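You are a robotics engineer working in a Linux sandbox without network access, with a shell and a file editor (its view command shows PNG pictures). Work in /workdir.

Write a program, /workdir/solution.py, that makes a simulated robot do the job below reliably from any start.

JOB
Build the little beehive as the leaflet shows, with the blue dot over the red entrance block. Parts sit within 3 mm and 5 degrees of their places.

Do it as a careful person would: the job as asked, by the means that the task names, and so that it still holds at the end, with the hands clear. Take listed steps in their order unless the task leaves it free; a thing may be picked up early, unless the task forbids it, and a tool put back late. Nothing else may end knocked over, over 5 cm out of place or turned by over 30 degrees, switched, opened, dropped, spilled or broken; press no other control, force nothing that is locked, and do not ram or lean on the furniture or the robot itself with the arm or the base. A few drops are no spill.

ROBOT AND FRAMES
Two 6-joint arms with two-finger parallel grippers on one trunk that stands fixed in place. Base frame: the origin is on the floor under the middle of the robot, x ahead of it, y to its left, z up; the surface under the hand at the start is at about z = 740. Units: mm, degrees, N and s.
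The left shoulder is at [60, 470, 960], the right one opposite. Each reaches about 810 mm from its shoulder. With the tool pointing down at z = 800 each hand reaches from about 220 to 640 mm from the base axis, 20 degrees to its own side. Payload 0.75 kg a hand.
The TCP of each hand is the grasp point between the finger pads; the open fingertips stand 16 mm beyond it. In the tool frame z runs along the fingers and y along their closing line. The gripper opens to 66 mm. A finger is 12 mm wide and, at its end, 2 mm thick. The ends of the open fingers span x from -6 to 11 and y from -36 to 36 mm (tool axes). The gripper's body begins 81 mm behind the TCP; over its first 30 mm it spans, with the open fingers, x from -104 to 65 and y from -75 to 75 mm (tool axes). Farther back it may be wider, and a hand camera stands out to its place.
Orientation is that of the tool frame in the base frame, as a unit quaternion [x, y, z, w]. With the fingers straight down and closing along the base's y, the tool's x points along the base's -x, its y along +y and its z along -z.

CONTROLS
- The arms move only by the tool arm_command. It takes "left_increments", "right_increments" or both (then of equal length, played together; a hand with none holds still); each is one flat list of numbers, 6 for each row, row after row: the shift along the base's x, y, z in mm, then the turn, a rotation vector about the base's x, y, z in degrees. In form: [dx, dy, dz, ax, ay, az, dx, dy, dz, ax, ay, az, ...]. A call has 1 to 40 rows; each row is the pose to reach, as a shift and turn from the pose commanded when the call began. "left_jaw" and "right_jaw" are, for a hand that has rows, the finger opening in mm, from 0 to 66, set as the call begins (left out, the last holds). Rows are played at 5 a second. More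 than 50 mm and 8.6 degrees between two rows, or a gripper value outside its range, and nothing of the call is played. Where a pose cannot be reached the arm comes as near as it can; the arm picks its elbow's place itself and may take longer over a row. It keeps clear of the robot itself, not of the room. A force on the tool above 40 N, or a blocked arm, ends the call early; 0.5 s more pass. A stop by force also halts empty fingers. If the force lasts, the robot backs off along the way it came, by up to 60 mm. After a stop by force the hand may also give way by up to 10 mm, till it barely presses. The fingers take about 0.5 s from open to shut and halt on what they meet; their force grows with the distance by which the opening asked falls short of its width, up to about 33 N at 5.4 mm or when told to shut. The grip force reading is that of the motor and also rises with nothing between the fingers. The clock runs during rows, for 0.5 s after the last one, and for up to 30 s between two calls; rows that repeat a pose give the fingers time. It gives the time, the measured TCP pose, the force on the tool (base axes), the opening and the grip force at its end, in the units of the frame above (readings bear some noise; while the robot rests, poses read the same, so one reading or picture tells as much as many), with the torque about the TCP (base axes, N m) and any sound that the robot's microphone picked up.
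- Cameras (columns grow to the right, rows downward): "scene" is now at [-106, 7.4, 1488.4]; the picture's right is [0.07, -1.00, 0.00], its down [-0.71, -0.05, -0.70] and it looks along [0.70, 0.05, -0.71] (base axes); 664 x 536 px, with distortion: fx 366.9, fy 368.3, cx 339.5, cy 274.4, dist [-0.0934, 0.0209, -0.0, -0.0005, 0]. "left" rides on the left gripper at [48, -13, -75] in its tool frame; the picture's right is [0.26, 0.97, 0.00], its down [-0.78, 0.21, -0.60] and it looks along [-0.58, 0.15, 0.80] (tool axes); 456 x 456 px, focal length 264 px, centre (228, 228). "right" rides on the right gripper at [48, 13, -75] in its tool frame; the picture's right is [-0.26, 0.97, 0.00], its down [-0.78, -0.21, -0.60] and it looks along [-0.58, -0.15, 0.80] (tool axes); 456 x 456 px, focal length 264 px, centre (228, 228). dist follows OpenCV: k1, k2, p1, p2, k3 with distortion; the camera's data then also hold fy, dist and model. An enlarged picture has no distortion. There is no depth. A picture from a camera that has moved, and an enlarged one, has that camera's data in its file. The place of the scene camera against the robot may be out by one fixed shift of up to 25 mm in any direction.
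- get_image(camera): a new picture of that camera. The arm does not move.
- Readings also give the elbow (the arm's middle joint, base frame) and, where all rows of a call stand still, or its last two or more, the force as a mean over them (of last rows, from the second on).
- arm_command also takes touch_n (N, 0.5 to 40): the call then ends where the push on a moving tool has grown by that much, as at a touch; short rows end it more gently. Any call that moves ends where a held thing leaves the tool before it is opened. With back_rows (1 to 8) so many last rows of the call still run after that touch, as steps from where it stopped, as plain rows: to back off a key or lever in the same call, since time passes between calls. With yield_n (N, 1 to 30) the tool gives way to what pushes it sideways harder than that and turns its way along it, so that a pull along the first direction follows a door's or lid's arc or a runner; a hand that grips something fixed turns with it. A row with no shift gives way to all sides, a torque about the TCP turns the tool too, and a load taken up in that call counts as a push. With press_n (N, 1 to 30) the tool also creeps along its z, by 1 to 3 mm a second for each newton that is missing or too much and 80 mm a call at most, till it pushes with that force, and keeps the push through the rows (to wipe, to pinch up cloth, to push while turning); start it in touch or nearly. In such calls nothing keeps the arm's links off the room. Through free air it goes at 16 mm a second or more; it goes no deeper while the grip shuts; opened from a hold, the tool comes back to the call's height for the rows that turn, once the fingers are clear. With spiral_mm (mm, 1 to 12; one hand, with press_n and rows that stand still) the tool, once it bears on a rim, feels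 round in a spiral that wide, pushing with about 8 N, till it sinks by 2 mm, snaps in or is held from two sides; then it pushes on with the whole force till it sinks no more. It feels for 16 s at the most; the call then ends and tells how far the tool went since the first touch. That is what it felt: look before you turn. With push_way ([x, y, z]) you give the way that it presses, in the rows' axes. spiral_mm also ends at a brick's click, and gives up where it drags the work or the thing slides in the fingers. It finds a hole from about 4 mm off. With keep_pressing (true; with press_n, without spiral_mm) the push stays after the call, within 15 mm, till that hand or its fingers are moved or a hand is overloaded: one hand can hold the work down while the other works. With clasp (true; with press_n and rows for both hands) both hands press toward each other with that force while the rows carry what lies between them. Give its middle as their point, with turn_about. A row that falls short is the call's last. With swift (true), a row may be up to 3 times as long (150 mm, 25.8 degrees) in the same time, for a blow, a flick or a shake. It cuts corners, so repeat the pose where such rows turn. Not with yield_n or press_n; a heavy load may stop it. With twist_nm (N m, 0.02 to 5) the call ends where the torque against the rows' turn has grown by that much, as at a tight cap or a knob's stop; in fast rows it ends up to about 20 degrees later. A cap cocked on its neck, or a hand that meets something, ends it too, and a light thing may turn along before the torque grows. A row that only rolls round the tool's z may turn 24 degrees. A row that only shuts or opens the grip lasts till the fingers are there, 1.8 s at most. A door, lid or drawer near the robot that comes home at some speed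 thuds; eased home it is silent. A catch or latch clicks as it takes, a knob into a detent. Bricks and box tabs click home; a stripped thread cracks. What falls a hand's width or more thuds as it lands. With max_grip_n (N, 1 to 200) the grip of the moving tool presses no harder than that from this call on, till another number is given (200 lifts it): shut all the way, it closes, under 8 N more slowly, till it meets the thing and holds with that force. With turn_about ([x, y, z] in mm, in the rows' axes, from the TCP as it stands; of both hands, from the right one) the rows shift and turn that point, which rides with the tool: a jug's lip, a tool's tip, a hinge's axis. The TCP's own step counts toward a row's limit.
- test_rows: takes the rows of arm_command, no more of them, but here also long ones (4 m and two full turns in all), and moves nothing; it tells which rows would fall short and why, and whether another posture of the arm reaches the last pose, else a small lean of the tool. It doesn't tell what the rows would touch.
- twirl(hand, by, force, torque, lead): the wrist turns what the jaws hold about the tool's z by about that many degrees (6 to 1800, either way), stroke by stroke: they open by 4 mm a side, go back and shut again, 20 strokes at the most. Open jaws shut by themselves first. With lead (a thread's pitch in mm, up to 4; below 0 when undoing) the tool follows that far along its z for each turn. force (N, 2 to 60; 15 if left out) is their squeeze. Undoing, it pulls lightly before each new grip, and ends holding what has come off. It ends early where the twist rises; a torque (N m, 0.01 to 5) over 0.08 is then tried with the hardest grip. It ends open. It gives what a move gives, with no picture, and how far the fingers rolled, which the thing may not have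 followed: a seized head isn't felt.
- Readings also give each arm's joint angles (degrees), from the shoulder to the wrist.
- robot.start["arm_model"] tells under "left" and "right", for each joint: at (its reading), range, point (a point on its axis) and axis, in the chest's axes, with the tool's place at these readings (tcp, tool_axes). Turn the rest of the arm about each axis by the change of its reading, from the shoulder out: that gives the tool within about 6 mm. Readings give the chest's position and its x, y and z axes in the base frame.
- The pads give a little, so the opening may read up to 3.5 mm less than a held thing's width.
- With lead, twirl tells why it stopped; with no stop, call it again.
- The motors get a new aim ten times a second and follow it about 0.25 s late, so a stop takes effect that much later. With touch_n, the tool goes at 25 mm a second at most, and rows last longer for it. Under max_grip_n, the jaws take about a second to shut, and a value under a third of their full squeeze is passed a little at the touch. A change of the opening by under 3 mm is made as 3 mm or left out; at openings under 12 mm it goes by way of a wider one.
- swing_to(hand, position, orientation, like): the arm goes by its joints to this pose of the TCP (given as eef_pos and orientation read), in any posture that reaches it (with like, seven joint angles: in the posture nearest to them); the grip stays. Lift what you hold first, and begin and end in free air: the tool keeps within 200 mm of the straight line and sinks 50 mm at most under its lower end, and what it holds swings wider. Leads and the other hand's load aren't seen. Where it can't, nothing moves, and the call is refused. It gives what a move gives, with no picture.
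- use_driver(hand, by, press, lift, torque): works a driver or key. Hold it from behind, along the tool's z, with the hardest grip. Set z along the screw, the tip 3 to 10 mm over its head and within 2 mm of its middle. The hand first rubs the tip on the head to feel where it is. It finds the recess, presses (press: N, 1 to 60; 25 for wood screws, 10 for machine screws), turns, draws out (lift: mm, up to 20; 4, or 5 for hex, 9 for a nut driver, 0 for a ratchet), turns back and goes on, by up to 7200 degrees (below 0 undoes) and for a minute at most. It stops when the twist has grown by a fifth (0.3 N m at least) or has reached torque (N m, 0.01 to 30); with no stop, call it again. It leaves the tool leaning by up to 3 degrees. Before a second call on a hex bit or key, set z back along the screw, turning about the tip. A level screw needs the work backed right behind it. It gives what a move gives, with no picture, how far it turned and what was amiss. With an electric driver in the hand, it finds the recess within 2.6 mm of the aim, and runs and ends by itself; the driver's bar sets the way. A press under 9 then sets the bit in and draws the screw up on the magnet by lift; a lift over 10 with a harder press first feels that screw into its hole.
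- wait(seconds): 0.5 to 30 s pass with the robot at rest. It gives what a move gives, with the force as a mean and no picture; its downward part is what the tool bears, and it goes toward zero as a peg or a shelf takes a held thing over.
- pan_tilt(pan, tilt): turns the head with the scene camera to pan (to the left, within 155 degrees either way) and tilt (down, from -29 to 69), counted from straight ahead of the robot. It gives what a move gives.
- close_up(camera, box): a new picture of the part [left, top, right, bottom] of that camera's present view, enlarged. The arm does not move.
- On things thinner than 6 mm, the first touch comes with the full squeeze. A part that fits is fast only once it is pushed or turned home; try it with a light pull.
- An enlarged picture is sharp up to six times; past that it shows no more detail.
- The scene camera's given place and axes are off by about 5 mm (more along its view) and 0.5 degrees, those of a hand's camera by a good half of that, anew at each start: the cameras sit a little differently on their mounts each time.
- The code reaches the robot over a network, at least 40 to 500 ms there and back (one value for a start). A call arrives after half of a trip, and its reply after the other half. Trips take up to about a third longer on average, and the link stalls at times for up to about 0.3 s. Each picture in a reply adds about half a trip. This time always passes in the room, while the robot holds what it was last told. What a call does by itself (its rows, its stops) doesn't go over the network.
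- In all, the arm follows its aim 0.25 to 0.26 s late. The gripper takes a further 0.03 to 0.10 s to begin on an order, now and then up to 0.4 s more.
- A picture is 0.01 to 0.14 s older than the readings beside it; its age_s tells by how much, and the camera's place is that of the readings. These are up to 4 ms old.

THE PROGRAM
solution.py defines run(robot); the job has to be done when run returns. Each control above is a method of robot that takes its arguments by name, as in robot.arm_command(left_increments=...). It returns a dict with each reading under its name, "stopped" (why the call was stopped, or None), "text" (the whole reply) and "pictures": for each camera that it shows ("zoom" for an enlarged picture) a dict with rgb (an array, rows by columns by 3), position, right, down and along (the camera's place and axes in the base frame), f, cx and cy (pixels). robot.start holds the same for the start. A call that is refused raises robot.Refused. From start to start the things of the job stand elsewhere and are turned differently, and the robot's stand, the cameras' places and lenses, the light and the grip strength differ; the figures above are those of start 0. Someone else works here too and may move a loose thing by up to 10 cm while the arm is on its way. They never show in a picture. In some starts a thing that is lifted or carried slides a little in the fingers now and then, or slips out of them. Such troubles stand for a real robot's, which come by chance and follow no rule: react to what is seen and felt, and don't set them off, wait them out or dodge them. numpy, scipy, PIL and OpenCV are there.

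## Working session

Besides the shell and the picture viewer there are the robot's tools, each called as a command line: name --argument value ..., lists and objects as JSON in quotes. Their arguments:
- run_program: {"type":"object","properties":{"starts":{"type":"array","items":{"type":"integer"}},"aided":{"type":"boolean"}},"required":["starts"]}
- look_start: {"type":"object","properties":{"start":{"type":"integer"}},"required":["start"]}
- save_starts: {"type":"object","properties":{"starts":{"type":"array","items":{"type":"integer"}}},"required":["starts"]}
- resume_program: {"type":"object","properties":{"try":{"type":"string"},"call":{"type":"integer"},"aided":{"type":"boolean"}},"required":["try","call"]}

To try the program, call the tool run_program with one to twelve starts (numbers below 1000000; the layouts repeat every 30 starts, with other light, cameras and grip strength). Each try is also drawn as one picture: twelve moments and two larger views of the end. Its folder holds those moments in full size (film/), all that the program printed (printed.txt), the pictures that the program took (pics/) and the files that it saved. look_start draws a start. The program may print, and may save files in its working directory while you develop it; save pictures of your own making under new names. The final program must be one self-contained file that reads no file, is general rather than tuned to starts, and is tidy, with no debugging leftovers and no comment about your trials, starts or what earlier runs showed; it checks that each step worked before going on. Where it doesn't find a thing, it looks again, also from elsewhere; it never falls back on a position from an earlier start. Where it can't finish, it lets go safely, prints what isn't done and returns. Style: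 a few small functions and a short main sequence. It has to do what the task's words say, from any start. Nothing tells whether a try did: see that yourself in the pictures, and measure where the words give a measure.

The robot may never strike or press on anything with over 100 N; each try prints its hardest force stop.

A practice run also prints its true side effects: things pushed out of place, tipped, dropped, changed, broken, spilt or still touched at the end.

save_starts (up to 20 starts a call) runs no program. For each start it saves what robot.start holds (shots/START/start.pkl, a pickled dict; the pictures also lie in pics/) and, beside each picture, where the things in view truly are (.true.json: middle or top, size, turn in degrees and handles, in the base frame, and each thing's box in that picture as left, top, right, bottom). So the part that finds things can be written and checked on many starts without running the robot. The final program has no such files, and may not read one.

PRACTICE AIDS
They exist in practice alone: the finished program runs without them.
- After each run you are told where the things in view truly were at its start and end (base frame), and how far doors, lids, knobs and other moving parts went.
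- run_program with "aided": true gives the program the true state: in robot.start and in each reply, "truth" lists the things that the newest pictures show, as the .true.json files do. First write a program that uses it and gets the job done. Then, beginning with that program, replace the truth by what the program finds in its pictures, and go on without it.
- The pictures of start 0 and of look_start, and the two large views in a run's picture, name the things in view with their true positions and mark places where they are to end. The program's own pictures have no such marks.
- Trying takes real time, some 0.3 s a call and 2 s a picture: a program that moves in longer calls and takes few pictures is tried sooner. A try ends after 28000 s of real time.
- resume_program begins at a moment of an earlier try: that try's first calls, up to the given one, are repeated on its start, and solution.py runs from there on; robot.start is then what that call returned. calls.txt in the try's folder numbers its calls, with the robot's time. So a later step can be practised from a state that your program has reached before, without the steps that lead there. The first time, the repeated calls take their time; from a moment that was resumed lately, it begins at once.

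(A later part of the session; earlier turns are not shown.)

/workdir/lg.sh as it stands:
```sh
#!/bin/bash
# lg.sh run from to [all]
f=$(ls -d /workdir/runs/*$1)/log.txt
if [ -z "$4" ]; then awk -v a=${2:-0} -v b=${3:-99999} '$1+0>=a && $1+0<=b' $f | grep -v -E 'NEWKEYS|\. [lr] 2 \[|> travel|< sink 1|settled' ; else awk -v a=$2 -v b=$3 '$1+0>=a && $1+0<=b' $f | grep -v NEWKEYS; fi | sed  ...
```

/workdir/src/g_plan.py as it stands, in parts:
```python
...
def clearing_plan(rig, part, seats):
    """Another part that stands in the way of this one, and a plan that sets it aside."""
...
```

run_program --starts '[0,2,14,15,18,22]' --aided true

```text
start 0: the program ran to its end; ended at 1411 s after 545 calls; force stops 0; side effects: none; picture: runs/012_start0/film.png
truly, at the start (base frame, mm): hive floor middle [481.0, 81.0, 766.0], turned -92.0 degrees; entrance block middle [620.0, 116.0, 748.0], turned 123.0 degrees; hive box middle [585.0, 387.0, 795.0], turned -92.0 degrees; queen screen middle [562.0, -317.0, 813.0], turned -98.0 degrees; bee feeder middle [433.0, -406.0, 797.0], turned -73.0 degrees; comb frame middle [592.0, -115.0, 803.0], turned -98.0 degrees; comb frame middle [586.0, -155.0, 803.0], turned -98.0 degrees; comb frame middle [580.0, -195.0, 803.0], turned -98.0 degrees; comb frame middle [574.0, -234.0, 803.0], turned -98.0 degrees; comb frame middle [568.0, -274.0, 803.0], turned -98.0 degrees; cover board middle [406.0, -189.0, 754.0], turned -87.0 degrees; hive roof middle [396.0, 354.0, 778.0], turned -97.0 degrees; comb rack middle [577.0, -214.0, 755.0], turned -98.0 degrees
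truly, at the end (base frame, mm): hive floor middle [481.0, 81.0, 766.0], turned -92.0 degrees; entrance block middle [434.0, 83.0, 772.0], turned 88.0 degrees; hive box middle [492.0, 81.0, 835.0], turned -93.0 degrees; comb frame middle [496.0, 160.0, 837.0], turned 87.0 degrees; comb frame middle [494.0, 132.0, 837.0], turned 87.0 degrees; cover board middle [491.0, 81.0, 899.0], turned -93.0 degrees; hive roof middle [492.0, 82.0, 913.0], turned 87.0 degrees
calls 545 time 1410.8 cpu 230

start 2: the program ran to its end; ended at 1479 s after 566 calls; force stops 0; side effects: none; picture: runs/012_start2/film.png
truly, at the start (base frame, mm): hive floor middle [473.0, 167.0, 766.0], turned -6.0 degrees; entrance block middle [327.0, 277.0, 748.0], turned -84.0 degrees; hive box middle [594.0, 389.0, 795.0], turned -93.0 degrees; queen screen middle [531.0, -176.0, 813.0], turned -98.0 degrees; bee feeder middle [486.0, -375.0, 797.0], turned -113.0 degrees; comb frame middle [558.0, 26.0, 803.0], turned -98.0 degrees; comb frame middle [553.0, -14.0, 803.0], turned -98.0 degrees; comb frame middle [547.0, -53.0, 803.0], turned -98.0 degrees; comb frame middle [542.0, -93.0, 803.0], turned -98.0 degrees; comb frame middle [537.0, -133.0, 803.0], turned -98.0 degrees; cover board middle [356.0, -70.0, 754.0], turned -95.0 degrees; hive roof middle [407.0, 462.0, 778.0], turned -89.0 degrees; comb rack middle [545.0, -73.0, 755.0], turned -98.0 degrees; beehive leaflet middle [739.0, 26.0, 873.0], turned -97.0 degrees
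truly, at the end (base frame, mm): hive floor middle [474.0, 167.0, 766.0], turned -6.0 degrees; entrance block middle [469.0, 120.0, 772.0], turned 174.0 degrees; hive box middle [476.0, 177.0, 835.0], turned -6.0 degrees; comb frame middle [397.0, 185.0, 837.0], turned 174.0 degrees; comb frame middle [508.0, 174.0, 837.0], turned 174.0 degrees; comb frame middle [452.0, 180.0, 837.0], turned -5.0 degrees; cover board middle [476.0, 177.0, 899.0], turned -6.0 degrees; hive roof middle [476.0, 177.0, 913.0], turned 174.0 degrees
calls 566 time 1478.7 cpu 245

start 14: the program ran to its end; ended at 588 s after 251 calls; force stops 0; side effects: none; picture: runs/012_start14/film.png
truly, at the start (base frame, mm): hive floor middle [371.0, 113.0, 766.0], turned -95.0 degrees; entrance block middle [535.0, 205.0, 748.0], turned -27.0 degrees; hive box middle [513.0, 372.0, 795.0], turned -96.0 degrees; queen screen middle [465.0, -301.0, 813.0], turned -88.0 degrees; bee feeder middle [318.0, -346.0, 797.0], turned 12.0 degrees; comb frame middle [456.0, -98.0, 803.0], turned -88.0 degrees; comb frame middle [458.0, -138.0, 803.0], turned -88.0 degrees; comb frame middle [460.0, -178.0, 803.0], turned -88.0 degrees; comb frame middle [461.0, -217.0, 803.0], turned -88.0 degrees; comb frame middle [463.0, -257.0, 803.0], turned -88.0 degrees; cover board middle [300.0, -150.0, 754.0], turned -98.0 degrees; hive roof middle [332.0, 421.0, 778.0], turned -92.0 degrees; comb rack middle [460.0, -197.0, 755.0], turned -88.0 degrees; beehive leaflet middle [717.0, 36.0, 873.0], turned -89.0 degrees
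truly, at the end (base frame, mm): hive floor middle [371.0, 113.0, 766.0], turned -95.0 degrees; entrance block middle [325.0, 117.0, 772.0], turned 85.0 degrees; hive box middle [382.0, 112.0, 835.0], turned -95.0 degrees; queen screen middle [378.0, 62.0, 825.0], turned 85.0 degrees; bee feeder middle [376.0, 39.0, 821.0], turned -95.0 degrees; comb frame middle [434.0, -99.0, 803.0], turned -88.0 degrees; comb frame middle [458.0, -138.0, 803.0], turned -88.0 degrees; comb frame middle [460.0, -178.0, 803.0], turned -88.0 degrees; comb frame middle [461.0, -218.0, 803.0], turned -88.0 degrees; comb frame middle [463.0, -258.0, 803.0], turned -88.0 degrees; cover board middle [300.0, -150.0, 754.0], turned -98.0 degrees; hive roof middle [332.0, 421.0, 778.0], turned -92.0 degrees
in run
    try: _run(r)
         ~~~~^^^
  File "solution.py", line 1489, in run
    fit_part(rig, parts, seat)
    ~~~~~~~~^^^^^^^^^^^^^^^^^^
  File "solution.py", line 1548, in w
    try: r = fn(*a, **k)
             ~~^^^^^^^^^
  File "solution.py", line 1470, in fit_part
    raise Trouble(f'the {parts[0].name} does not sit in its place')
<run_path>.Trouble: the frame does not sit in its place

calls 251 time 532.1 cpu 193

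start 15: the program ran to its end; ended at 1437 s after 625 calls; force stops 0; side effects: none; picture: runs/012_start15/film.png
truly, at the start (base frame, mm): hive floor middle [379.0, 179.0, 766.0], turned 170.0 degrees; hive box middle [477.0, 443.0, 795.0], turned -87.0 degrees; queen screen middle [541.0, -223.0, 813.0], turned -84.0 degrees; bee feeder middle [265.0, -182.0, 797.0], turned -178.0 degrees; comb frame middle [519.0, -20.0, 803.0], turned -84.0 degrees; comb frame middle [523.0, -60.0, 803.0], turned -84.0 degrees; comb frame middle [527.0, -100.0, 803.0], turned -84.0 degrees; comb frame middle [532.0, -139.0, 803.0], turned -84.0 degrees; comb frame middle [536.0, -179.0, 803.0], turned -84.0 degrees; cover board middle [377.0, -93.0, 754.0], turned -89.0 degrees; hive roof middle [290.0, 471.0, 778.0], turned 84.0 degrees; comb rack middle [529.0, -119.0, 755.0], turned -84.0 degrees; beehive leaflet middle [712.0, 241.0, 873.0], turned -90.0 degrees
truly, at the end (base frame, mm): hive floor middle [378.0, 179.0, 766.0], turned 170.0 degrees; hive box middle [376.0, 169.0, 835.0], turned 170.0 degrees; comb frame middle [346.0, 175.0, 837.0], turned -10.0 degrees; comb frame middle [428.0, 160.0, 837.0], turned -10.0 degrees; comb frame middle [372.0, 168.0, 837.0], turned -10.0 degrees; cover board middle [376.0, 170.0, 899.0], turned -10.0 degrees; hive roof middle [377.0, 169.0, 913.0], turned 170.0 degrees
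calls 625 time 1437.2 cpu 267

start 18: the program ran to its end; ended at 1214 s after 515 calls; force stops 0; side effects: hive frame is still touched; picture: runs/012_start18/film.png
truly, at the start (base frame, mm): hive floor middle [379.0, 95.0, 766.0], turned -95.0 degrees; entrance block middle [543.0, -1.0, 748.0], turned -111.0 degrees; hive box middle [516.0, 383.0, 795.0], turned -98.0 degrees; queen screen middle [446.0, -295.0, 813.0], turned -99.0 degrees; bee feeder middle [348.0, -419.0, 797.0], turned -125.0 degrees; comb frame middle [476.0, -94.0, 803.0], turned -99.0 degrees; comb frame middle [470.0, -133.0, 803.0], turned -99.0 degrees; comb frame middle [464.0, -173.0, 803.0], turned -99.0 degrees; comb frame middle [458.0, -212.0, 803.0], turned -99.0 degrees; comb frame middle [452.0, -252.0, 803.0], turned -99.0 degrees; cover board middle [289.0, -177.0, 754.0], turned -92.0 degrees; hive roof middle [309.0, 385.0, 778.0], turned -91.0 degrees; comb rack middle [461.0, -193.0, 755.0], turned -99.0 degrees; beehive leaflet middle [727.0, 150.0, 873.0], turned -93.0 degrees
truly, at the end (base frame, mm): hive floor middle [385.0, 87.0, 766.0], turned -92.0 degrees; entrance block middle [338.0, 89.0, 772.0], turned 88.0 degrees; hive box middle [396.0, 87.0, 835.0], turned -92.0 degrees; queen screen middle [394.0, 36.0, 825.0], turned 88.0 degrees; bee feeder middle [394.0, 12.0, 821.0], turned 88.0 degrees; comb frame middle [477.0, -93.0, 803.0], turned -99.0 degrees; comb frame middle [399.0, 166.0, 837.0], turned 88.0 degrees; comb frame middle [464.0, -173.0, 803.0], turned -99.0 degrees; comb frame middle [458.0, -212.0, 803.0], turned -99.0 degrees; comb frame middle [452.0, -252.0, 803.0], turned -99.0 degrees; cover board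 middle [289.0, -177.0, 754.0], turned -92.0 degrees; hive roof middle [309.0, 385.0, 778.0], turned -91.0 degrees; comb rack middle [461.0, -193.0, 755.0], turned -99.0 degrees; beehive leaflet middle [727.0, 150.0, 873.0], turned -93.0 degrees
in run
    try: _run(r)
         ~~~~^^^
  File "solution.py", line 1489, in run
    fit_part(rig, parts, seat)
    ~~~~~~~~^^^^^^^^^^^^^^^^^^
  File "solution.py", line 1548, in w
    try: r = fn(*a, **k)
             ~~^^^^^^^^^
  File "solution.py", line 1470, in fit_part
    raise Trouble(f'the {parts[0].name} does not sit in its place')
<run_path>.Trouble: the frame does not sit in its place

calls 515 time 1213.5 cpu 253

start 22: the program ran to its end; ended at 393 s after 151 calls; force stops 0; side effects: hive entrance is still touched; picture: runs/012_start22/film.png
truly, at the start (base frame, mm): hive floor middle [491.0, 65.0, 766.0], turned -96.0 degrees; entrance block middle [343.0, 109.0, 748.0], turned 44.0 degrees; hive box middle [734.0, 382.0, 795.0], turned -169.0 degrees; queen screen middle [565.0, -322.0, 813.0], turned -93.0 degrees; bee feeder middle [389.0, -380.0, 797.0], turned -176.0 degrees; comb frame middle [576.0, -118.0, 803.0], turned -93.0 degrees; comb frame middle [574.0, -158.0, 803.0], turned -93.0 degrees; comb frame middle [572.0, -198.0, 803.0], turned -93.0 degrees; comb frame middle [570.0, -238.0, 803.0], turned -93.0 degrees; comb frame middle [567.0, -278.0, 803.0], turned -93.0 degrees; cover board middle [388.0, -188.0, 754.0], turned -111.0 degrees; hive roof middle [466.0, 355.0, 778.0], turned -86.0 degrees; comb rack middle [571.0, -218.0, 755.0], turned -93.0 degrees
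truly, at the end (base frame, mm): hive floor middle [503.0, 64.0, 766.0], turned -96.0 degrees; entrance block middle [283.0, 521.0, 1094.0], turned 178.0 degrees; hive box middle [734.0, 382.0, 795.0], turned -169.0 degrees; queen screen middle [565.0, -322.0, 813.0], turned -93.0 degrees; bee feeder middle [389.0, -380.0, 797.0], turned -176.0 degrees; comb frame middle [576.0, -118.0, 803.0], turned -93.0 degrees; comb frame middle [574.0, -158.0, 803.0], turned -93.0 degrees; comb frame middle [572.0, -198.0, 803.0], turned -93.0 degrees; comb frame middle [570.0, -238.0, 803.0], turned -93.0 degrees; comb frame middle [567.0, -278.0, 803.0], turned -93.0 degrees; cover board middle [388.0, -188.0, 754.0], turned -111.0 degrees; hive roof middle [466.0, 355.0, 778.0], turned -86.0 degrees
in run
    try: _run(r)
         ~~~~^^^
  File "solution.py", line 1489, in run
    fit_part(rig, parts, seat)
    ~~~~~~~~^^^^^^^^^^^^^^^^^^
  File "solution.py", line 1548, in w
    try: r = fn(*a, **k)
             ~~^^^^^^^^^
  File "solution.py", line 1470, in fit_part
    raise Trouble(f'the {parts[0].name} does not sit in its place')
<run_path>.Trouble: the block does not sit in its place

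calls 151 time 302.7 cpu 532
```

```bash
cd /workdir
cat > ev.sh <<'EOF'
#!/bin/bash
# ev.sh run : only the unusual events
for d in /workdir/runs/$1*; do echo "== $(basename $d) $(tail -1 $d/printed.txt)"; grep -E 'SINK \w+ False|SEATED \w+ False|! (fit_part|pick|place|hand_over|review|recover|survey|clearing_plan)|REFUSED|sound|heard|> find|stopped|left the|= track \w+ 0\.[0-3]' $d/log.txt | sed -E 's/ +/ /g; s/\[ /[/g; s/ \]/]/g' | cut -c1-${2:-200} | head -${3:-30}; done
EOF
chmod +x ev.sh; ./ev.sh 012
```

```text
== 012_start0 calls 545 time 1410.8 cpu 230
 146 371 SINK screen False [0. 0.] from [0.2 0.4 114.4 0. -0.1 0.1] to [-1.9 -2.3 17.1 -0.6 0.3 0.1]
 151 378 SINK screen False [0. 0.] from [-0.5 -0.2 16.3 0.3 0.4 0.2] to [-2.1 -3.5 12.4 -0.9 0.4 0.3]
 153 382 SINK screen False [0.8 0.8] from [0.6 -0.9 16. -0.2 -0.2 0.2] to [-0.1 -1.2 3.1 -0.5 0.2 0.]
 527 1352 = track roof 0.39 [0.43, 0.36, 0.38] [502. 91.9 927.] [1. -1.4 87.6] d [-0.6 -0.9 0. 0.3 -0.1 0.3] TRUE d=[-11.7 -6.9 0.] yaw 87.0 tilt 1 z [925.0, 1006.0]
 533 1366 = track roof 0.37 [0.44, 0.3, 0.4] [503.5 87.9 902.1] [-0.1 0.5 88.] d [-0.1 -0.1 0.4 -0.1 0.3 -0.1] TRUE d=[-12.4 -7.3 -0.1] yaw 88.0 tilt 1 z [900.0, 980.0]
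== 012_start14 calls 251 time 532.1 cpu 193
 63 176 SEATED block False [-469.2 99. -23.3 0.4 0. -67.2] TRUE d=[-13.2 -5.5 0.2] yaw -162.0 tilt 0 z [740.0, 755.0]
 215 457 SINK feeder False [0. 0.] from [-1. 0.5 130. 0.2 0.5 0.] to [-1.5 0.4 63.3 0. 0.1 0.3]
 241 513 . r 10 [1. 1.6 48. 0.5 -0.4 0.] at [396.1, -97.4, 874.3] F [0.8, 1.2, 0.7] op 0.0 25.7 stopped in row 8 (right hand): the held thing left the tool; the commanded pose is now the measured one
 241 513 NEWKEYS {'stopped in row 8 (right hand)': 'the held thing left the tool; the commanded pose is now the measured one'}
 241 513 ! pick Trouble('the right arm was stopped: stopped in row 8 (right hand): the held thing left the tool; the commanded pose is now the measured one')
 241 513 SEATED frame False [282.6 90.9 0.8 -0. -0.2 7.1] TRUE d=[-14.3 -5.4 -34.5] yaw -88.0 tilt 0 z [752.0, 854.0]
 245 532 > find frame
 247 532 ! clearing_plan Trouble('no hand can bring the frame to its place')
 247 532 SEATED frame False [125.5 -459.9 -47.1 0.1 0.1 17.8] TRUE d=[-437.6 -383.7 12.] yaw -88.0 tilt 0 z [752.0, 854.0]
 248 532 ! clearing_plan Trouble('no hand can bring the frame to its place')
 248 532 SEATED frame False [125.5 -459.9 -47.1 0.1 0.1 17.8] TRUE d=[-437.6 -383.7 12.] yaw -88.0 tilt 0 z [752.0, 854.0]
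 249 532 ! clearing_plan Trouble('no hand can bring the frame to its place')
 249 532 SEATED frame False [125.5 -459.9 -47.1 0.1 0.1 17.8] TRUE d=[-437.6 -383.7 12.] yaw -88.0 tilt 0 z [752.0, 854.0]
 250 532 ! clearing_plan Trouble('no hand can bring the frame to its place')
 250 532 SEATED frame False [125.5 -459.9 -47.1 0.1 0.1 17.8] TRUE d=[-437.6 -383.7 12.] yaw -88.0 tilt 0 z [752.0, 854.0]
 251 532 ! clearing_plan Trouble('no hand can bring the frame to its place')
 251 532 SEATED frame False [125.5 -459.9 -47.1 0.1 0.1 17.8] TRUE d=[-437.6 -383.7 12.] yaw -88.0 tilt 0 z [752.0, 854.0]
 251 532 ! fit_part Trouble('the frame does not sit in its place')
== 012_start15 calls 625 time 1437.2 cpu 267
 33 125 > find block
 64 184 SEATED block False [72.6 166.3 -24. 0.1 0. -7.] TRUE d=[-9.5 -6.2 0.3] yaw -17.0 tilt 0 z [740.0, 755.0]
 95 247 SINK block False [0. 0.] from [-0.5 -0.5 19.2 0.1 0.3 0.] to [-1. 0.5 14.2 0.1 0.3 0.2]
 461 1060 SINK frame False [0. 0.] from [0. 0.8 29.9 0.5 -0.5 0.1] to [-0.9 1.9 2.4 0.2 0.1 0.2]
 467 1068 SINK frame False [0. 0.] from [-0.1 0.4 8.1 0.2 -0.1 0.] to [1.3 3.4 2.2 0.7 -0.2 -0.1]
 588 1339 . l 40 [83.9 -93.5 229.3 6.3 -25.2 -121.] at [295.9, 477.9, 971.2] F [1.0, -0.2, 1.2] op 0.0 25.2 stopped in row 10 (left hand): the held thing left the tool; the commanded pose is now the m
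 588 1339 NEWKEYS {'heard': 'thud', 'stopped in row 10 (left hand)': 'the held thing left the tool; the commanded pose is now the measured one'}
 588 1339 ! travel Trouble('the left arm was stopped: stopped in row 10 (left hand): the held thing left the tool; the commanded pose is now the measured one')
 588 1339 ! place Trouble('the left arm was stopped: stopped in row 10 (left hand): the held thing left the tool; the commanded pose is now the measured one')
 588 1339 SEATED roof False [-131.3 283.5 22.9 0.2 -0.7 -86.] TRUE d=[-14.9 -6.3 -158.] yaw 84.0 tilt 0 z [740.0, 816.0]
 591 1350 > find roof
== 012_start18 calls 515 time 1213.5 cpu 253
 65 210 SEATED block False [91.5 -96.5 -24. 0.1 -0.1 13.2] TRUE d=[-6.1 -11.6 0.1] yaw 98.0 tilt 0 z [740.0, 755.0]
 177 439 SINK screen False [0. 0.] from [0.7 -0.1 114.7 -0. 0. 0.] to [-3.1 0.6 85.3 -0. 0.3 -0.3]
 186 453 SINK screen False [0. 0.] from [-0.2 0.8 90. -0. 0.3 -0.7] to [-1.4 0.3 17.6 -0. 0.1 -0.3]
 189 458 SINK screen False [0.8 0.8] from [-0.5 0. 23.6 -0.1 -0. -0.2] to [-1.6 -0.1 5. -0.5 0.1 -0.5]
 191 462 SINK screen False [-0.8 -0.8] from [-0.7 0.4 11. 0. -0.2 -0.1] to [-2.4 -1.2 5.4 -0.1 0.2 -0.]
 196 468 SINK screen False [0. 0.] from [1.5 2. 9.7 0.2 -0. -0.6] to [-2.3 -1.4 5.6 -0.5 0.4 -0.1]
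 198 472 SINK screen False [0.8 -0.8] from [-0.2 0.1 10.4 -0. -0.3 0.1] to [-2.1 -1.7 5.7 -0.4 0.2 -0.3]
 200 475 SINK screen False [-0.8 0.8] from [-0.2 -0.5 10.4 -0. -0.3 -0.2] to [-1.6 -1.2 5.8 -0.3 0. -0.1]
 205 482 SINK screen False [0. 0.] from [0.3 0.7 12.1 0.1 -0.2 -0.5] to [-1.4 -1. 6.2 -0.4 0.1 -0.2]
 207 485 SINK screen False [1.6 1.6] from [-0.9 0.3 11.1 0. -0. -0.1] to [-1.1 -1.1 5.9 -0.7 0.2 -0.5]
 209 488 SINK screen False [-1.6 -1.6] from [-0.4 0.5 11.3 0. -0.2 -0.3] to [-1.6 -1.5 5.9 -0.3 -0. -0.2]
 211 492 SINK screen False [1.6 -1.6] from [-0.4 -0. 11.8 0.1 -0.1 -0.1] to [-2.1 -2. 5.9 -0.4 0.1 -0.4]
 213 495 SINK screen False [-1.6 1.6] from [-0.3 -0.3 11.1 0.2 -0.2 -0.3] to [-1.6 -1. 5.8 -0.4 -0.1 -0.1]
 213 495 ! place Trouble('the screen does not go into its place')
 213 495 SEATED screen False [-1.7 -0.6 5.8 -0.4 -0.1 -0.1] TRUE d=[-5.9 -11.5 0.7] yaw 86.0 tilt 1 z [769.0, 894.0]
 243 575 SINK screen False [0. 0.] from [0.8 0.7 113.7 0.3 -0.1 -0.] to [-1.2 0.7 18.4 -0.1 0. 0.]
 249 584 SINK screen False [0. 0.] from [0.3 0.5 24. 0.1 -0.1 -0.9] to [-1.9 -2.1 7.2 -0.6 0.2 0.]
 251 588 SINK screen False [0.8 0.8] from [0.4 -0.6 11.9 -0.1 -0.4 0.1] to [-2.4 -2.3 7.1 -0.7 0.4 -0.1]
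 253 591 SINK screen False [-0.8 -0.8] from [0.3 -0.7 12.1 -0.2 -0.2 0.] to [-2.2 -2.1 7.1 -0.5 0.2 -0.1]
 258 598 SINK screen False [0. 0.] from [1.3 0.5 12.1 0.2 -0.3 -0.5] to [-0.3 -1.3 6.9 -0.6 -0.1 -0.2]
 260 602 SINK screen False [0.8 -0.8] from [-0.1 -0.6 11.5 -0.2 -0.2 -0.2] to [-1.2 -1.8 7.1 -0.4 0.1 -0.3]
 262 605 SINK screen False [-0.8 0.8] from [0.1 -0.7 13.5 -0. -0.2 -0.1] to [-1.3 -2.2 7.1 -0.6 0.1 -0.2]
 267 612 SINK screen False [0. 0.] from [1.1 1.1 11.7 0.6 -0.3 -0.4] to [-0.7 -2.2 7.1 -0.7 -0.1 -0.5]
 269 616 SINK screen False [1.6 1.6] from [1.1 -0.7 11.1 -0. -0.5 -0.1] to [-0.8 -2.4 6.6 -1.1 -0.1 -0.6]
 271 619 SINK screen False [-1.6 -1.6] from [0.5 -0.9 12.9 -0. -0.3 -0.1] to [-2.6 -3.4 7.3 -0.5 0.1 -0.1]
 273 622 SINK screen False [1.6 -1.6] from [0. -2.1 12.4 -0.3 -0.1 -0.1] to [-2.9 -3.3 6.8 -0.6 0.4 -0.5]
 275 626 SINK screen False [-1.6 1.6] from [-0.5 -1.3 11.7 -0.1 -0.2 -0.1] to [-2.1 -1.9 6.6 -0.7 -0.2 -0.4]
 275 626 ! place Trouble('the screen does not go into its place')
 275 626 SEATED screen False [-2.3 -1.2 6.6 -0.7 -0.2 -0.4] TRUE d=[-6.8 -10. -2.1] yaw 87.0 tilt 1 z [768.0, 893.0]
 302 704 SINK screen False [0. 0.] from [0.7 -1.2 114.1 0. -0.2 0.1] to [-1.3 0.8 5.3 0.1 0.3 0.3]
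== 012_start2 calls 566 time 1478.7 cpu 245
 202 529 SEATED feeder False [-232.4 -86.9 -23.8 -0.1 0.2 6.9] TRUE d=[-10.2 1.3 0.6] yaw -179.0 tilt 0 z [740.0, 854.0]
 238 630 SINK feeder False [0. 0.] from [-0.9 -0.6 129.9 -1.1 -1.6 0.3] to [1. 0.2 5.2 0. -0.3 -0.2]
== 012_start22 calls 151 time 302.7 cpu 532
 75 190 SEATED block False [1.5 -2.2 1.4 0.3 1.1 0.1] TRUE d=[-6.7 -15.3 -1.] yaw -96.0 tilt 0 z [764.0, 779.0]
 102 232 SINK block False [0. 0.] from [-0. -0.1 19.9 0.1 0. -0.2] to [1.1 -0.1 8.9 -0. -0.3 -0.1]
 107 236 SINK block False [0. 0.] from [-0.7 -1.1 13.4 -0.6 0. 0.4] to [1.2 0.6 8.5 -0.1 -0.4 -0.3]
 109 239 SINK block False [0.8 0.8] from [-0.1 -1.8 14. -0.5 -0. -0.2] to [3. 3.1 8.6 0.2 -0.6 0.3]
 111 243 SINK block False [-0.8 -0.8] from [0.2 -1. 14.4 -0.3 -0. 0.] to [0.8 -0.4 11.5 -0.2 -0.3 -0.1]
 117 249 SINK block False [0. 0.] from [0.9 -1.6 18.1 -0.7 -0.9 0.7] to [1.6 3.1 11. 0.5 -0.6 0.1]
 120 254 SINK block False [0.8 -0.8] from [-0.6 -0.6 17.4 -0.1 0. 0.2] to [2.1 0.3 8.8 0.1 -0.5 0.]
 123 258 SINK block False [-0.8 0.8] from [1.2 0.1 16.2 0.2 -0.2 0.] to [1.8 3.4 9. 0.4 -0.5 -0.]
 128 263 SINK block False [0. 0.] from [-0.5 -2.5 14.1 -0.3 -0. 0.2] to [3.7 3.5 9.1 0.5 -0.5 0.2]
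 130 267 SINK block False [1.6 1.6] from [-0.5 -0. 14.3 -0.5 0.2 -0.2] to [3.5 4.3 9. 0.4 -0.4 0.4]
 133 271 SINK block False [-1.6 -1.6] from [0.7 -0.8 15.3 -0.4 -0.1 -0.2] to [0. 0.5 12. 0.4 -0.5 0.1]
 137 276 SINK block False [1.6 -1.6] from [1.7 -1.9 16.4 -0.2 -0.1 -0.2] to [2.2 -0.7 15. 0.3 -0.3 -0.3]
 144 285 SINK block False [-1.6 1.6] from [-1.9 1.8 18.9 0. -0. 0.1] to [1. 5.1 9. 0.9 -0.5 0.2]
 144 285 ! place Trouble('the block does not go into its place')
 144 285 SEATED block False [1. 5. 9. 0.9 -0.5 0.2] TRUE d=[-16.2 -13.6 5.5] yaw -95.0 tilt 2 z [778.0, 794.0]
 148 303 ! clearing_plan Trouble('no hand can bring the block to its place')
 148 303 SEATED block False [-429. -216.4 323.8 0.1 11.6 -85.9] TRUE d=[-2.6 -13. -1.3] yaw 178.0 tilt 6 z [1085.0, 1104.0]
 149 303 ! clearing_plan Trouble('no hand can bring the block to its place')
 149 303 SEATED block False [-429. -216.4 323.8 0.1 11.6 -85.9] TRUE d=[-2.6 -13. -1.3] yaw 178.0 tilt 6 z [1085.0, 1104.0]
 150 303 ! clearing_plan Trouble('no hand can bring the block to its place')
 150 303 SEATED block False [-429. -216.4 323.8 0.1 11.6 -85.9] TRUE d=[-2.6 -13. -1.3] yaw 178.0 tilt 6 z [1085.0, 1104.0]
 151 303 ! clearing_plan Trouble('no hand can bring the block to its place')
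 151 303 SEATED block False [-429. -216.4 323.8 0.1 11.6 -85.9] TRUE d=[-2.6 -13. -1.3] yaw 178.0 tilt 6 z [1085.0, 1104.0]
 151 303 ! fit_part Trouble('the block does not sit in its place')
```

```bash
cd /workdir && ./ev.sh 012_start18 170 100 | tail -n +32 | grep -v 'SINK screen' | head -30; ./lg.sh 012_start18 169 198 all | grep -v settled | cut -c1-175; grep 'choose_plan P' runs/012_start18/log.txt | cut -c1-200 | sed -n 4,5p
```

```text
 347 800 SINK feeder False [0. 0.] from [0.7 -0.4 129.2 -3.3 -5. 0.1] to [4.1 -2.7 67.3 -1. -1.5 -0.1]
 433 992 ! pick Trouble('the right hand missed the frame')
 450 1044 ! pick Trouble('the right hand missed the frame')
 467 1087 ! pick Trouble('the right hand missed the frame')
 482 1128 ! pick Trouble('the right hand missed the frame')
 497 1169 ! pick Trouble('the right hand missed the frame')
 515 1214 ! pick Trouble('the right hand missed the frame')
 515 1214 ! fit_part Trouble('the frame does not sit in its place')
 169 427 . l 4 [10.6 0.2 -6.6 1. 3.5 0.5] at [381.8, 54.2, 1024.1] F [-7.1, 10.4, -4.2] op 4.1 32.6 
 170 430 . l 11 [-4.9 -2.7 -38.1 0.1 -0. 0.2] at [382.6, 53.7, 991.0] F [1.2, 0.1, 3.4] op 4.1 32.9 
 170 430 > look_at_seat left 1.00
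 173 430 = track floor 0.59 [0.73, 0.19, 0.72] [395.6 107.5 740.3] [-0. -0.1 -94.6] d [0. 0. 0. -0. 0. -0.] TRUE d=[-6.2 -13.4 -6.9] yaw -95.0 tilt 0 z [740.0, 792.0]
 173 430 = track screen 0.45 [0.46, 0.45, 0.33] [393.2 56.5 879.5] [-0.5 0.3 85.] d [-0.1 -0.1 -0.2 -0.2 0.1 -0.] TRUE d=[-3.7 -14.8 -5.] yaw 85.0 tilt 1 z [874.0, 998.0]
 174 433 . l 2 [2.8 -0.1 3.9 -0.2 0.2 0.3] at [381.9, 54.5, 990.3] F [-5.3, 9.4, -2.7] op 4.1 32.7 
 175 435 . l 5 [-0.4 1.7 -15. 0.5 0.1 0.3] at [382.0, 53.0, 983.5] F [-0.1, 0.2, 5.9] op 4.1 32.9 
 176 437 . l 8 [0.2 0.3 -13.1 0. -0. 0.2] at [381.0, 52.8, 966.7] F [-0.6, 1.0, 1.0] op 4.1 32.9 
 177 439 . l 6 [2.7 2.2 -12.8 0. -0. 0.5] at [381.5, 52.3, 961.1] F [-1.9, 0.2, 9.3] op 4.1 32.8 
 177 439 SINK screen False [0. 0.] from [0.7 -0.1 114.7 -0. 0. 0.] to [-3.1 0.6 85.3 -0. 0.3 -0.3]
 178 440 . l 3 [0.6 -1.8 31.1 -1.6 -1. -0.6] at [381.7, 54.3, 965.7] F [-0.5, -1.2, -5.8] op 4.1 32.9 
 178 440 > look_at_seat left 1.00
 181 440 = track floor 0.58 [0.73, 0.18, 0.7] [396. 107.2 740.3] [-0.1 -0.1 -94.4] d [0.2 0.4 0. -0. 0. 0.2] TRUE d=[-6.5 -13.1 -6.9] yaw -95.0 tilt 0 z [740.0, 792.0]
 181 440 = track screen 0.46 [0.53, 0.41, 0.0] [391.6 56.6 854.] [-0.2 0.3 84.7] d [-0.9 -0.5 0. -0.1 0.5 -0.2] TRUE d=[-3.5 -13.9 -5.5] yaw 85.0 tilt 0 z [849.0, 972.0]
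 182 444 . l 6 [-5.3 -2.7 -31.2 2.1 1.1 0.2] at [382.0, 53.8, 954.7] F [0.3, 0.1, 3.7] op 4.1 32.8 
 183 446 . l 8 [2.8 2.2 -16. 0. -0.1 0.6] at [382.0, 54.0, 938.0] F [-0.5, -0.9, 2.9] op 4.1 33.0 
 184 449 . l 8 [2.8 2.3 -16.6 0. -0.1 0.6] at [382.7, 54.3, 921.3] F [-1.1, -0.9, 4.5] op 4.1 33.0 
 185 451 . l 8 [-2.1 -1.6 -16.8 0. -0.1 -0.1] at [383.0, 54.8, 904.9] F [0.0, 1.0, 4.3] op 4.1 33.3 
 186 453 . l 8 [0.4 0.3 -16.4 0.1 -0.1 0.2] at [383.4, 54.9, 893.8] F [-2.5, -0.1, 10.4] op 4.1 32.7 
 186 453 SINK screen False [0. 0.] from [-0.2 0.8 90. -0. 0.3 -0.7] to [-1.4 0.3 17.6 -0. 0.1 -0.3]
 187 454 . l 3 [4.3 -2.1 29.3 -1.6 -0.9 -0.1] at [383.3, 55.5, 899.7] F [0.3, -1.9, -6.4] op 4.1 33.3 
 188 457 . l 8 [-2.5 5. -34.4 1.6 0.9 0.5] at [383.4, 56.6, 882.8] F [0.7, -1.9, 2.5] op 4.1 33.2 
 189 458 . l 5 [-4.7 -3.7 -9. 0. -0.1 -0.6] at [383.2, 55.5, 881.2] F [0.6, -1.1, 12.6] op 4.1 33.2 
 189 458 SINK screen False [0.8 0.8] from [-0.5 0. 23.6 -0.1 -0. -0.2] to [-1.6 -0.1 5. -0.5 0.1 -0.5]
 190 460 . l 3 [7.8 -1.4 30.9 -1.6 -0.9 0.2] at [383.4, 55.3, 887.3] F [-0.3, -0.8, -5.5] op 4.1 32.8 
 191 462 . l 7 [-1.4 3.6 -30.9 1.6 0.9 0.5] at [384.8, 54.5, 881.7] F [-1.9, 1.7, 10.5] op 4.1 33.2 
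 191 462 SINK screen False [-0.8 -0.8] from [-0.7 0.4 11. 0. -0.2 -0.1] to [-2.4 -1.2 5.4 -0.1 0.2 -0.]
 192 463 . l 3 [0. -1.5 28.4 -1.2 -0.7 -0.5] at [383.1, 56.7, 885.7] F [2.3, -5.0, -5.8] op 4.1 33.0 
 192 463 > look_at_seat left 1.00
 195 463 = track floor 0.52 [0.74, 0.23, 0.63] [396.9 106. 740.3] [-0.1 -0.1 -94.] d [1.1 1. 0. -0. -0. 0.4] TRUE d=[-5.5 -12.8 -6.9] yaw -94.0 tilt 0 z [740.0, 792.0]
 195 463 = track screen 0.59 [0.63, 0.52, 0.0] [392. 57.1 773.7] [0.1 -0. 85.1] d [-0.7 -0.4 0.7 0. 0.4 0.1] TRUE d=[-5.1 -13.1 -5.2] yaw 86.0 tilt 1 z [767.0, 892.0]
 196 468 . l 6 [-3.8 -5. -26.1 1.2 0.5 -0.] at [385.1, 53.9, 881.4] F [-6.8, 11.3, 10.1] op 4.1 32.6 
 196 468 SINK screen False [0. 0.] from [1.5 2. 9.7 0.2 -0. -0.6] to [-2.3 -1.4 5.6 -0.5 0.4 -0.1]
 197 470 . l 3 [5.7 1.7 28.8 -1.2 -0.7 0.2] at [384.2, 54.3, 886.2] F [-0.2, -1.8, -6.0] op 4.1 33.6 
 198 472 . l 6 [-1.2 5.2 -31.5 1.6 0.9 0.5] at [385.4, 53.8, 881.5] F [-1.0, -1.6, 11.9] op 4.1 32.8 
 198 472 SINK screen False [0.8 -0.8] from [-0.2 0.1 10.4 -0. -0.3 0.1] to [-2.1 -1.7 5.7 -0.4 0.2 -0.3]
 129   317  < choose_plan P(4.3 V(right 1.8 G(5,[  0. -45. 112.],tilt 40,side 0)) [290.   0. 927.] [0. 0. 0.] V(left 0.3 G(5,[  0.   0. 112.],tilt 30,side 0)) [392.   57.  763.9] [-0.1  0.  85.1]) cpu
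 221   524  < choose_plan P(0.2 V(left 0.0 G(5.1,[ -0.9  -2.2 109.6],tilt 27,side -0)) - V(left 0.2 G(5.1,[ -0.9  -2.2 109.6],tilt 27,side -0)) [394.5  54.2 764. ] [-0.1  0.  86. ]) cpu 3.2
```

```bash
cd /workdir && ls && wc -l src/*
```

```text
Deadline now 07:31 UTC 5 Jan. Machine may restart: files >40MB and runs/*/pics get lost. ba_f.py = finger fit
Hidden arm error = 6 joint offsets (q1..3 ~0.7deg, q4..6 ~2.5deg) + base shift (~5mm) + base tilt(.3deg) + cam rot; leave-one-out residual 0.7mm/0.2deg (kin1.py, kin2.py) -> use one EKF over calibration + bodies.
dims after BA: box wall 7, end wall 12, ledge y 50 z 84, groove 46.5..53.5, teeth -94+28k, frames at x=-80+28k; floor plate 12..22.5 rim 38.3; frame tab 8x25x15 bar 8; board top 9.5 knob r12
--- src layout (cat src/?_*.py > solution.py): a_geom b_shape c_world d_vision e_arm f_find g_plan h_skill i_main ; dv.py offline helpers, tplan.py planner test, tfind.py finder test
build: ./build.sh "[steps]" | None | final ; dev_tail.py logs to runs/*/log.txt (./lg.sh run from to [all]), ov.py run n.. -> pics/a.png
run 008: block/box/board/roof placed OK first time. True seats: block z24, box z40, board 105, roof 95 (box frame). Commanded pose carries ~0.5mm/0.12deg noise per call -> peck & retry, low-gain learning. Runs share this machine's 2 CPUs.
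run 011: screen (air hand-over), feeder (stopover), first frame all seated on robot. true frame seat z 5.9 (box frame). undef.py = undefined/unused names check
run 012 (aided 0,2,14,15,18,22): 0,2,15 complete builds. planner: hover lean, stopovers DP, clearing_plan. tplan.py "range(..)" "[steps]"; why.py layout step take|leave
ba_cams.pkl
build.sh
col.py
dev.py
dev_tail.py
dv.py
ev.sh
fr.py
fr2.py
fr3.py
fr4.py
kin1.pkl
lay.py
lg.sh
mont.py
o1.txt
o2.txt
old
ov.py
pics
runs
shots
solution.py
src
start0
t1.py
tables.pkl
tfind.py
tl.py
tplan.py
ttab.py
undef.py
why.py
   93 src/a_geom.py
  170 src/b_shape.py
   77 src/c_world.py
  214 src/d_vision.py
  179 src/e_arm.py
  109 src/f_find.py
  268 src/g_plan.py
  321 src/h_skill.py
   60 src/i_main.py
 1491 total
```

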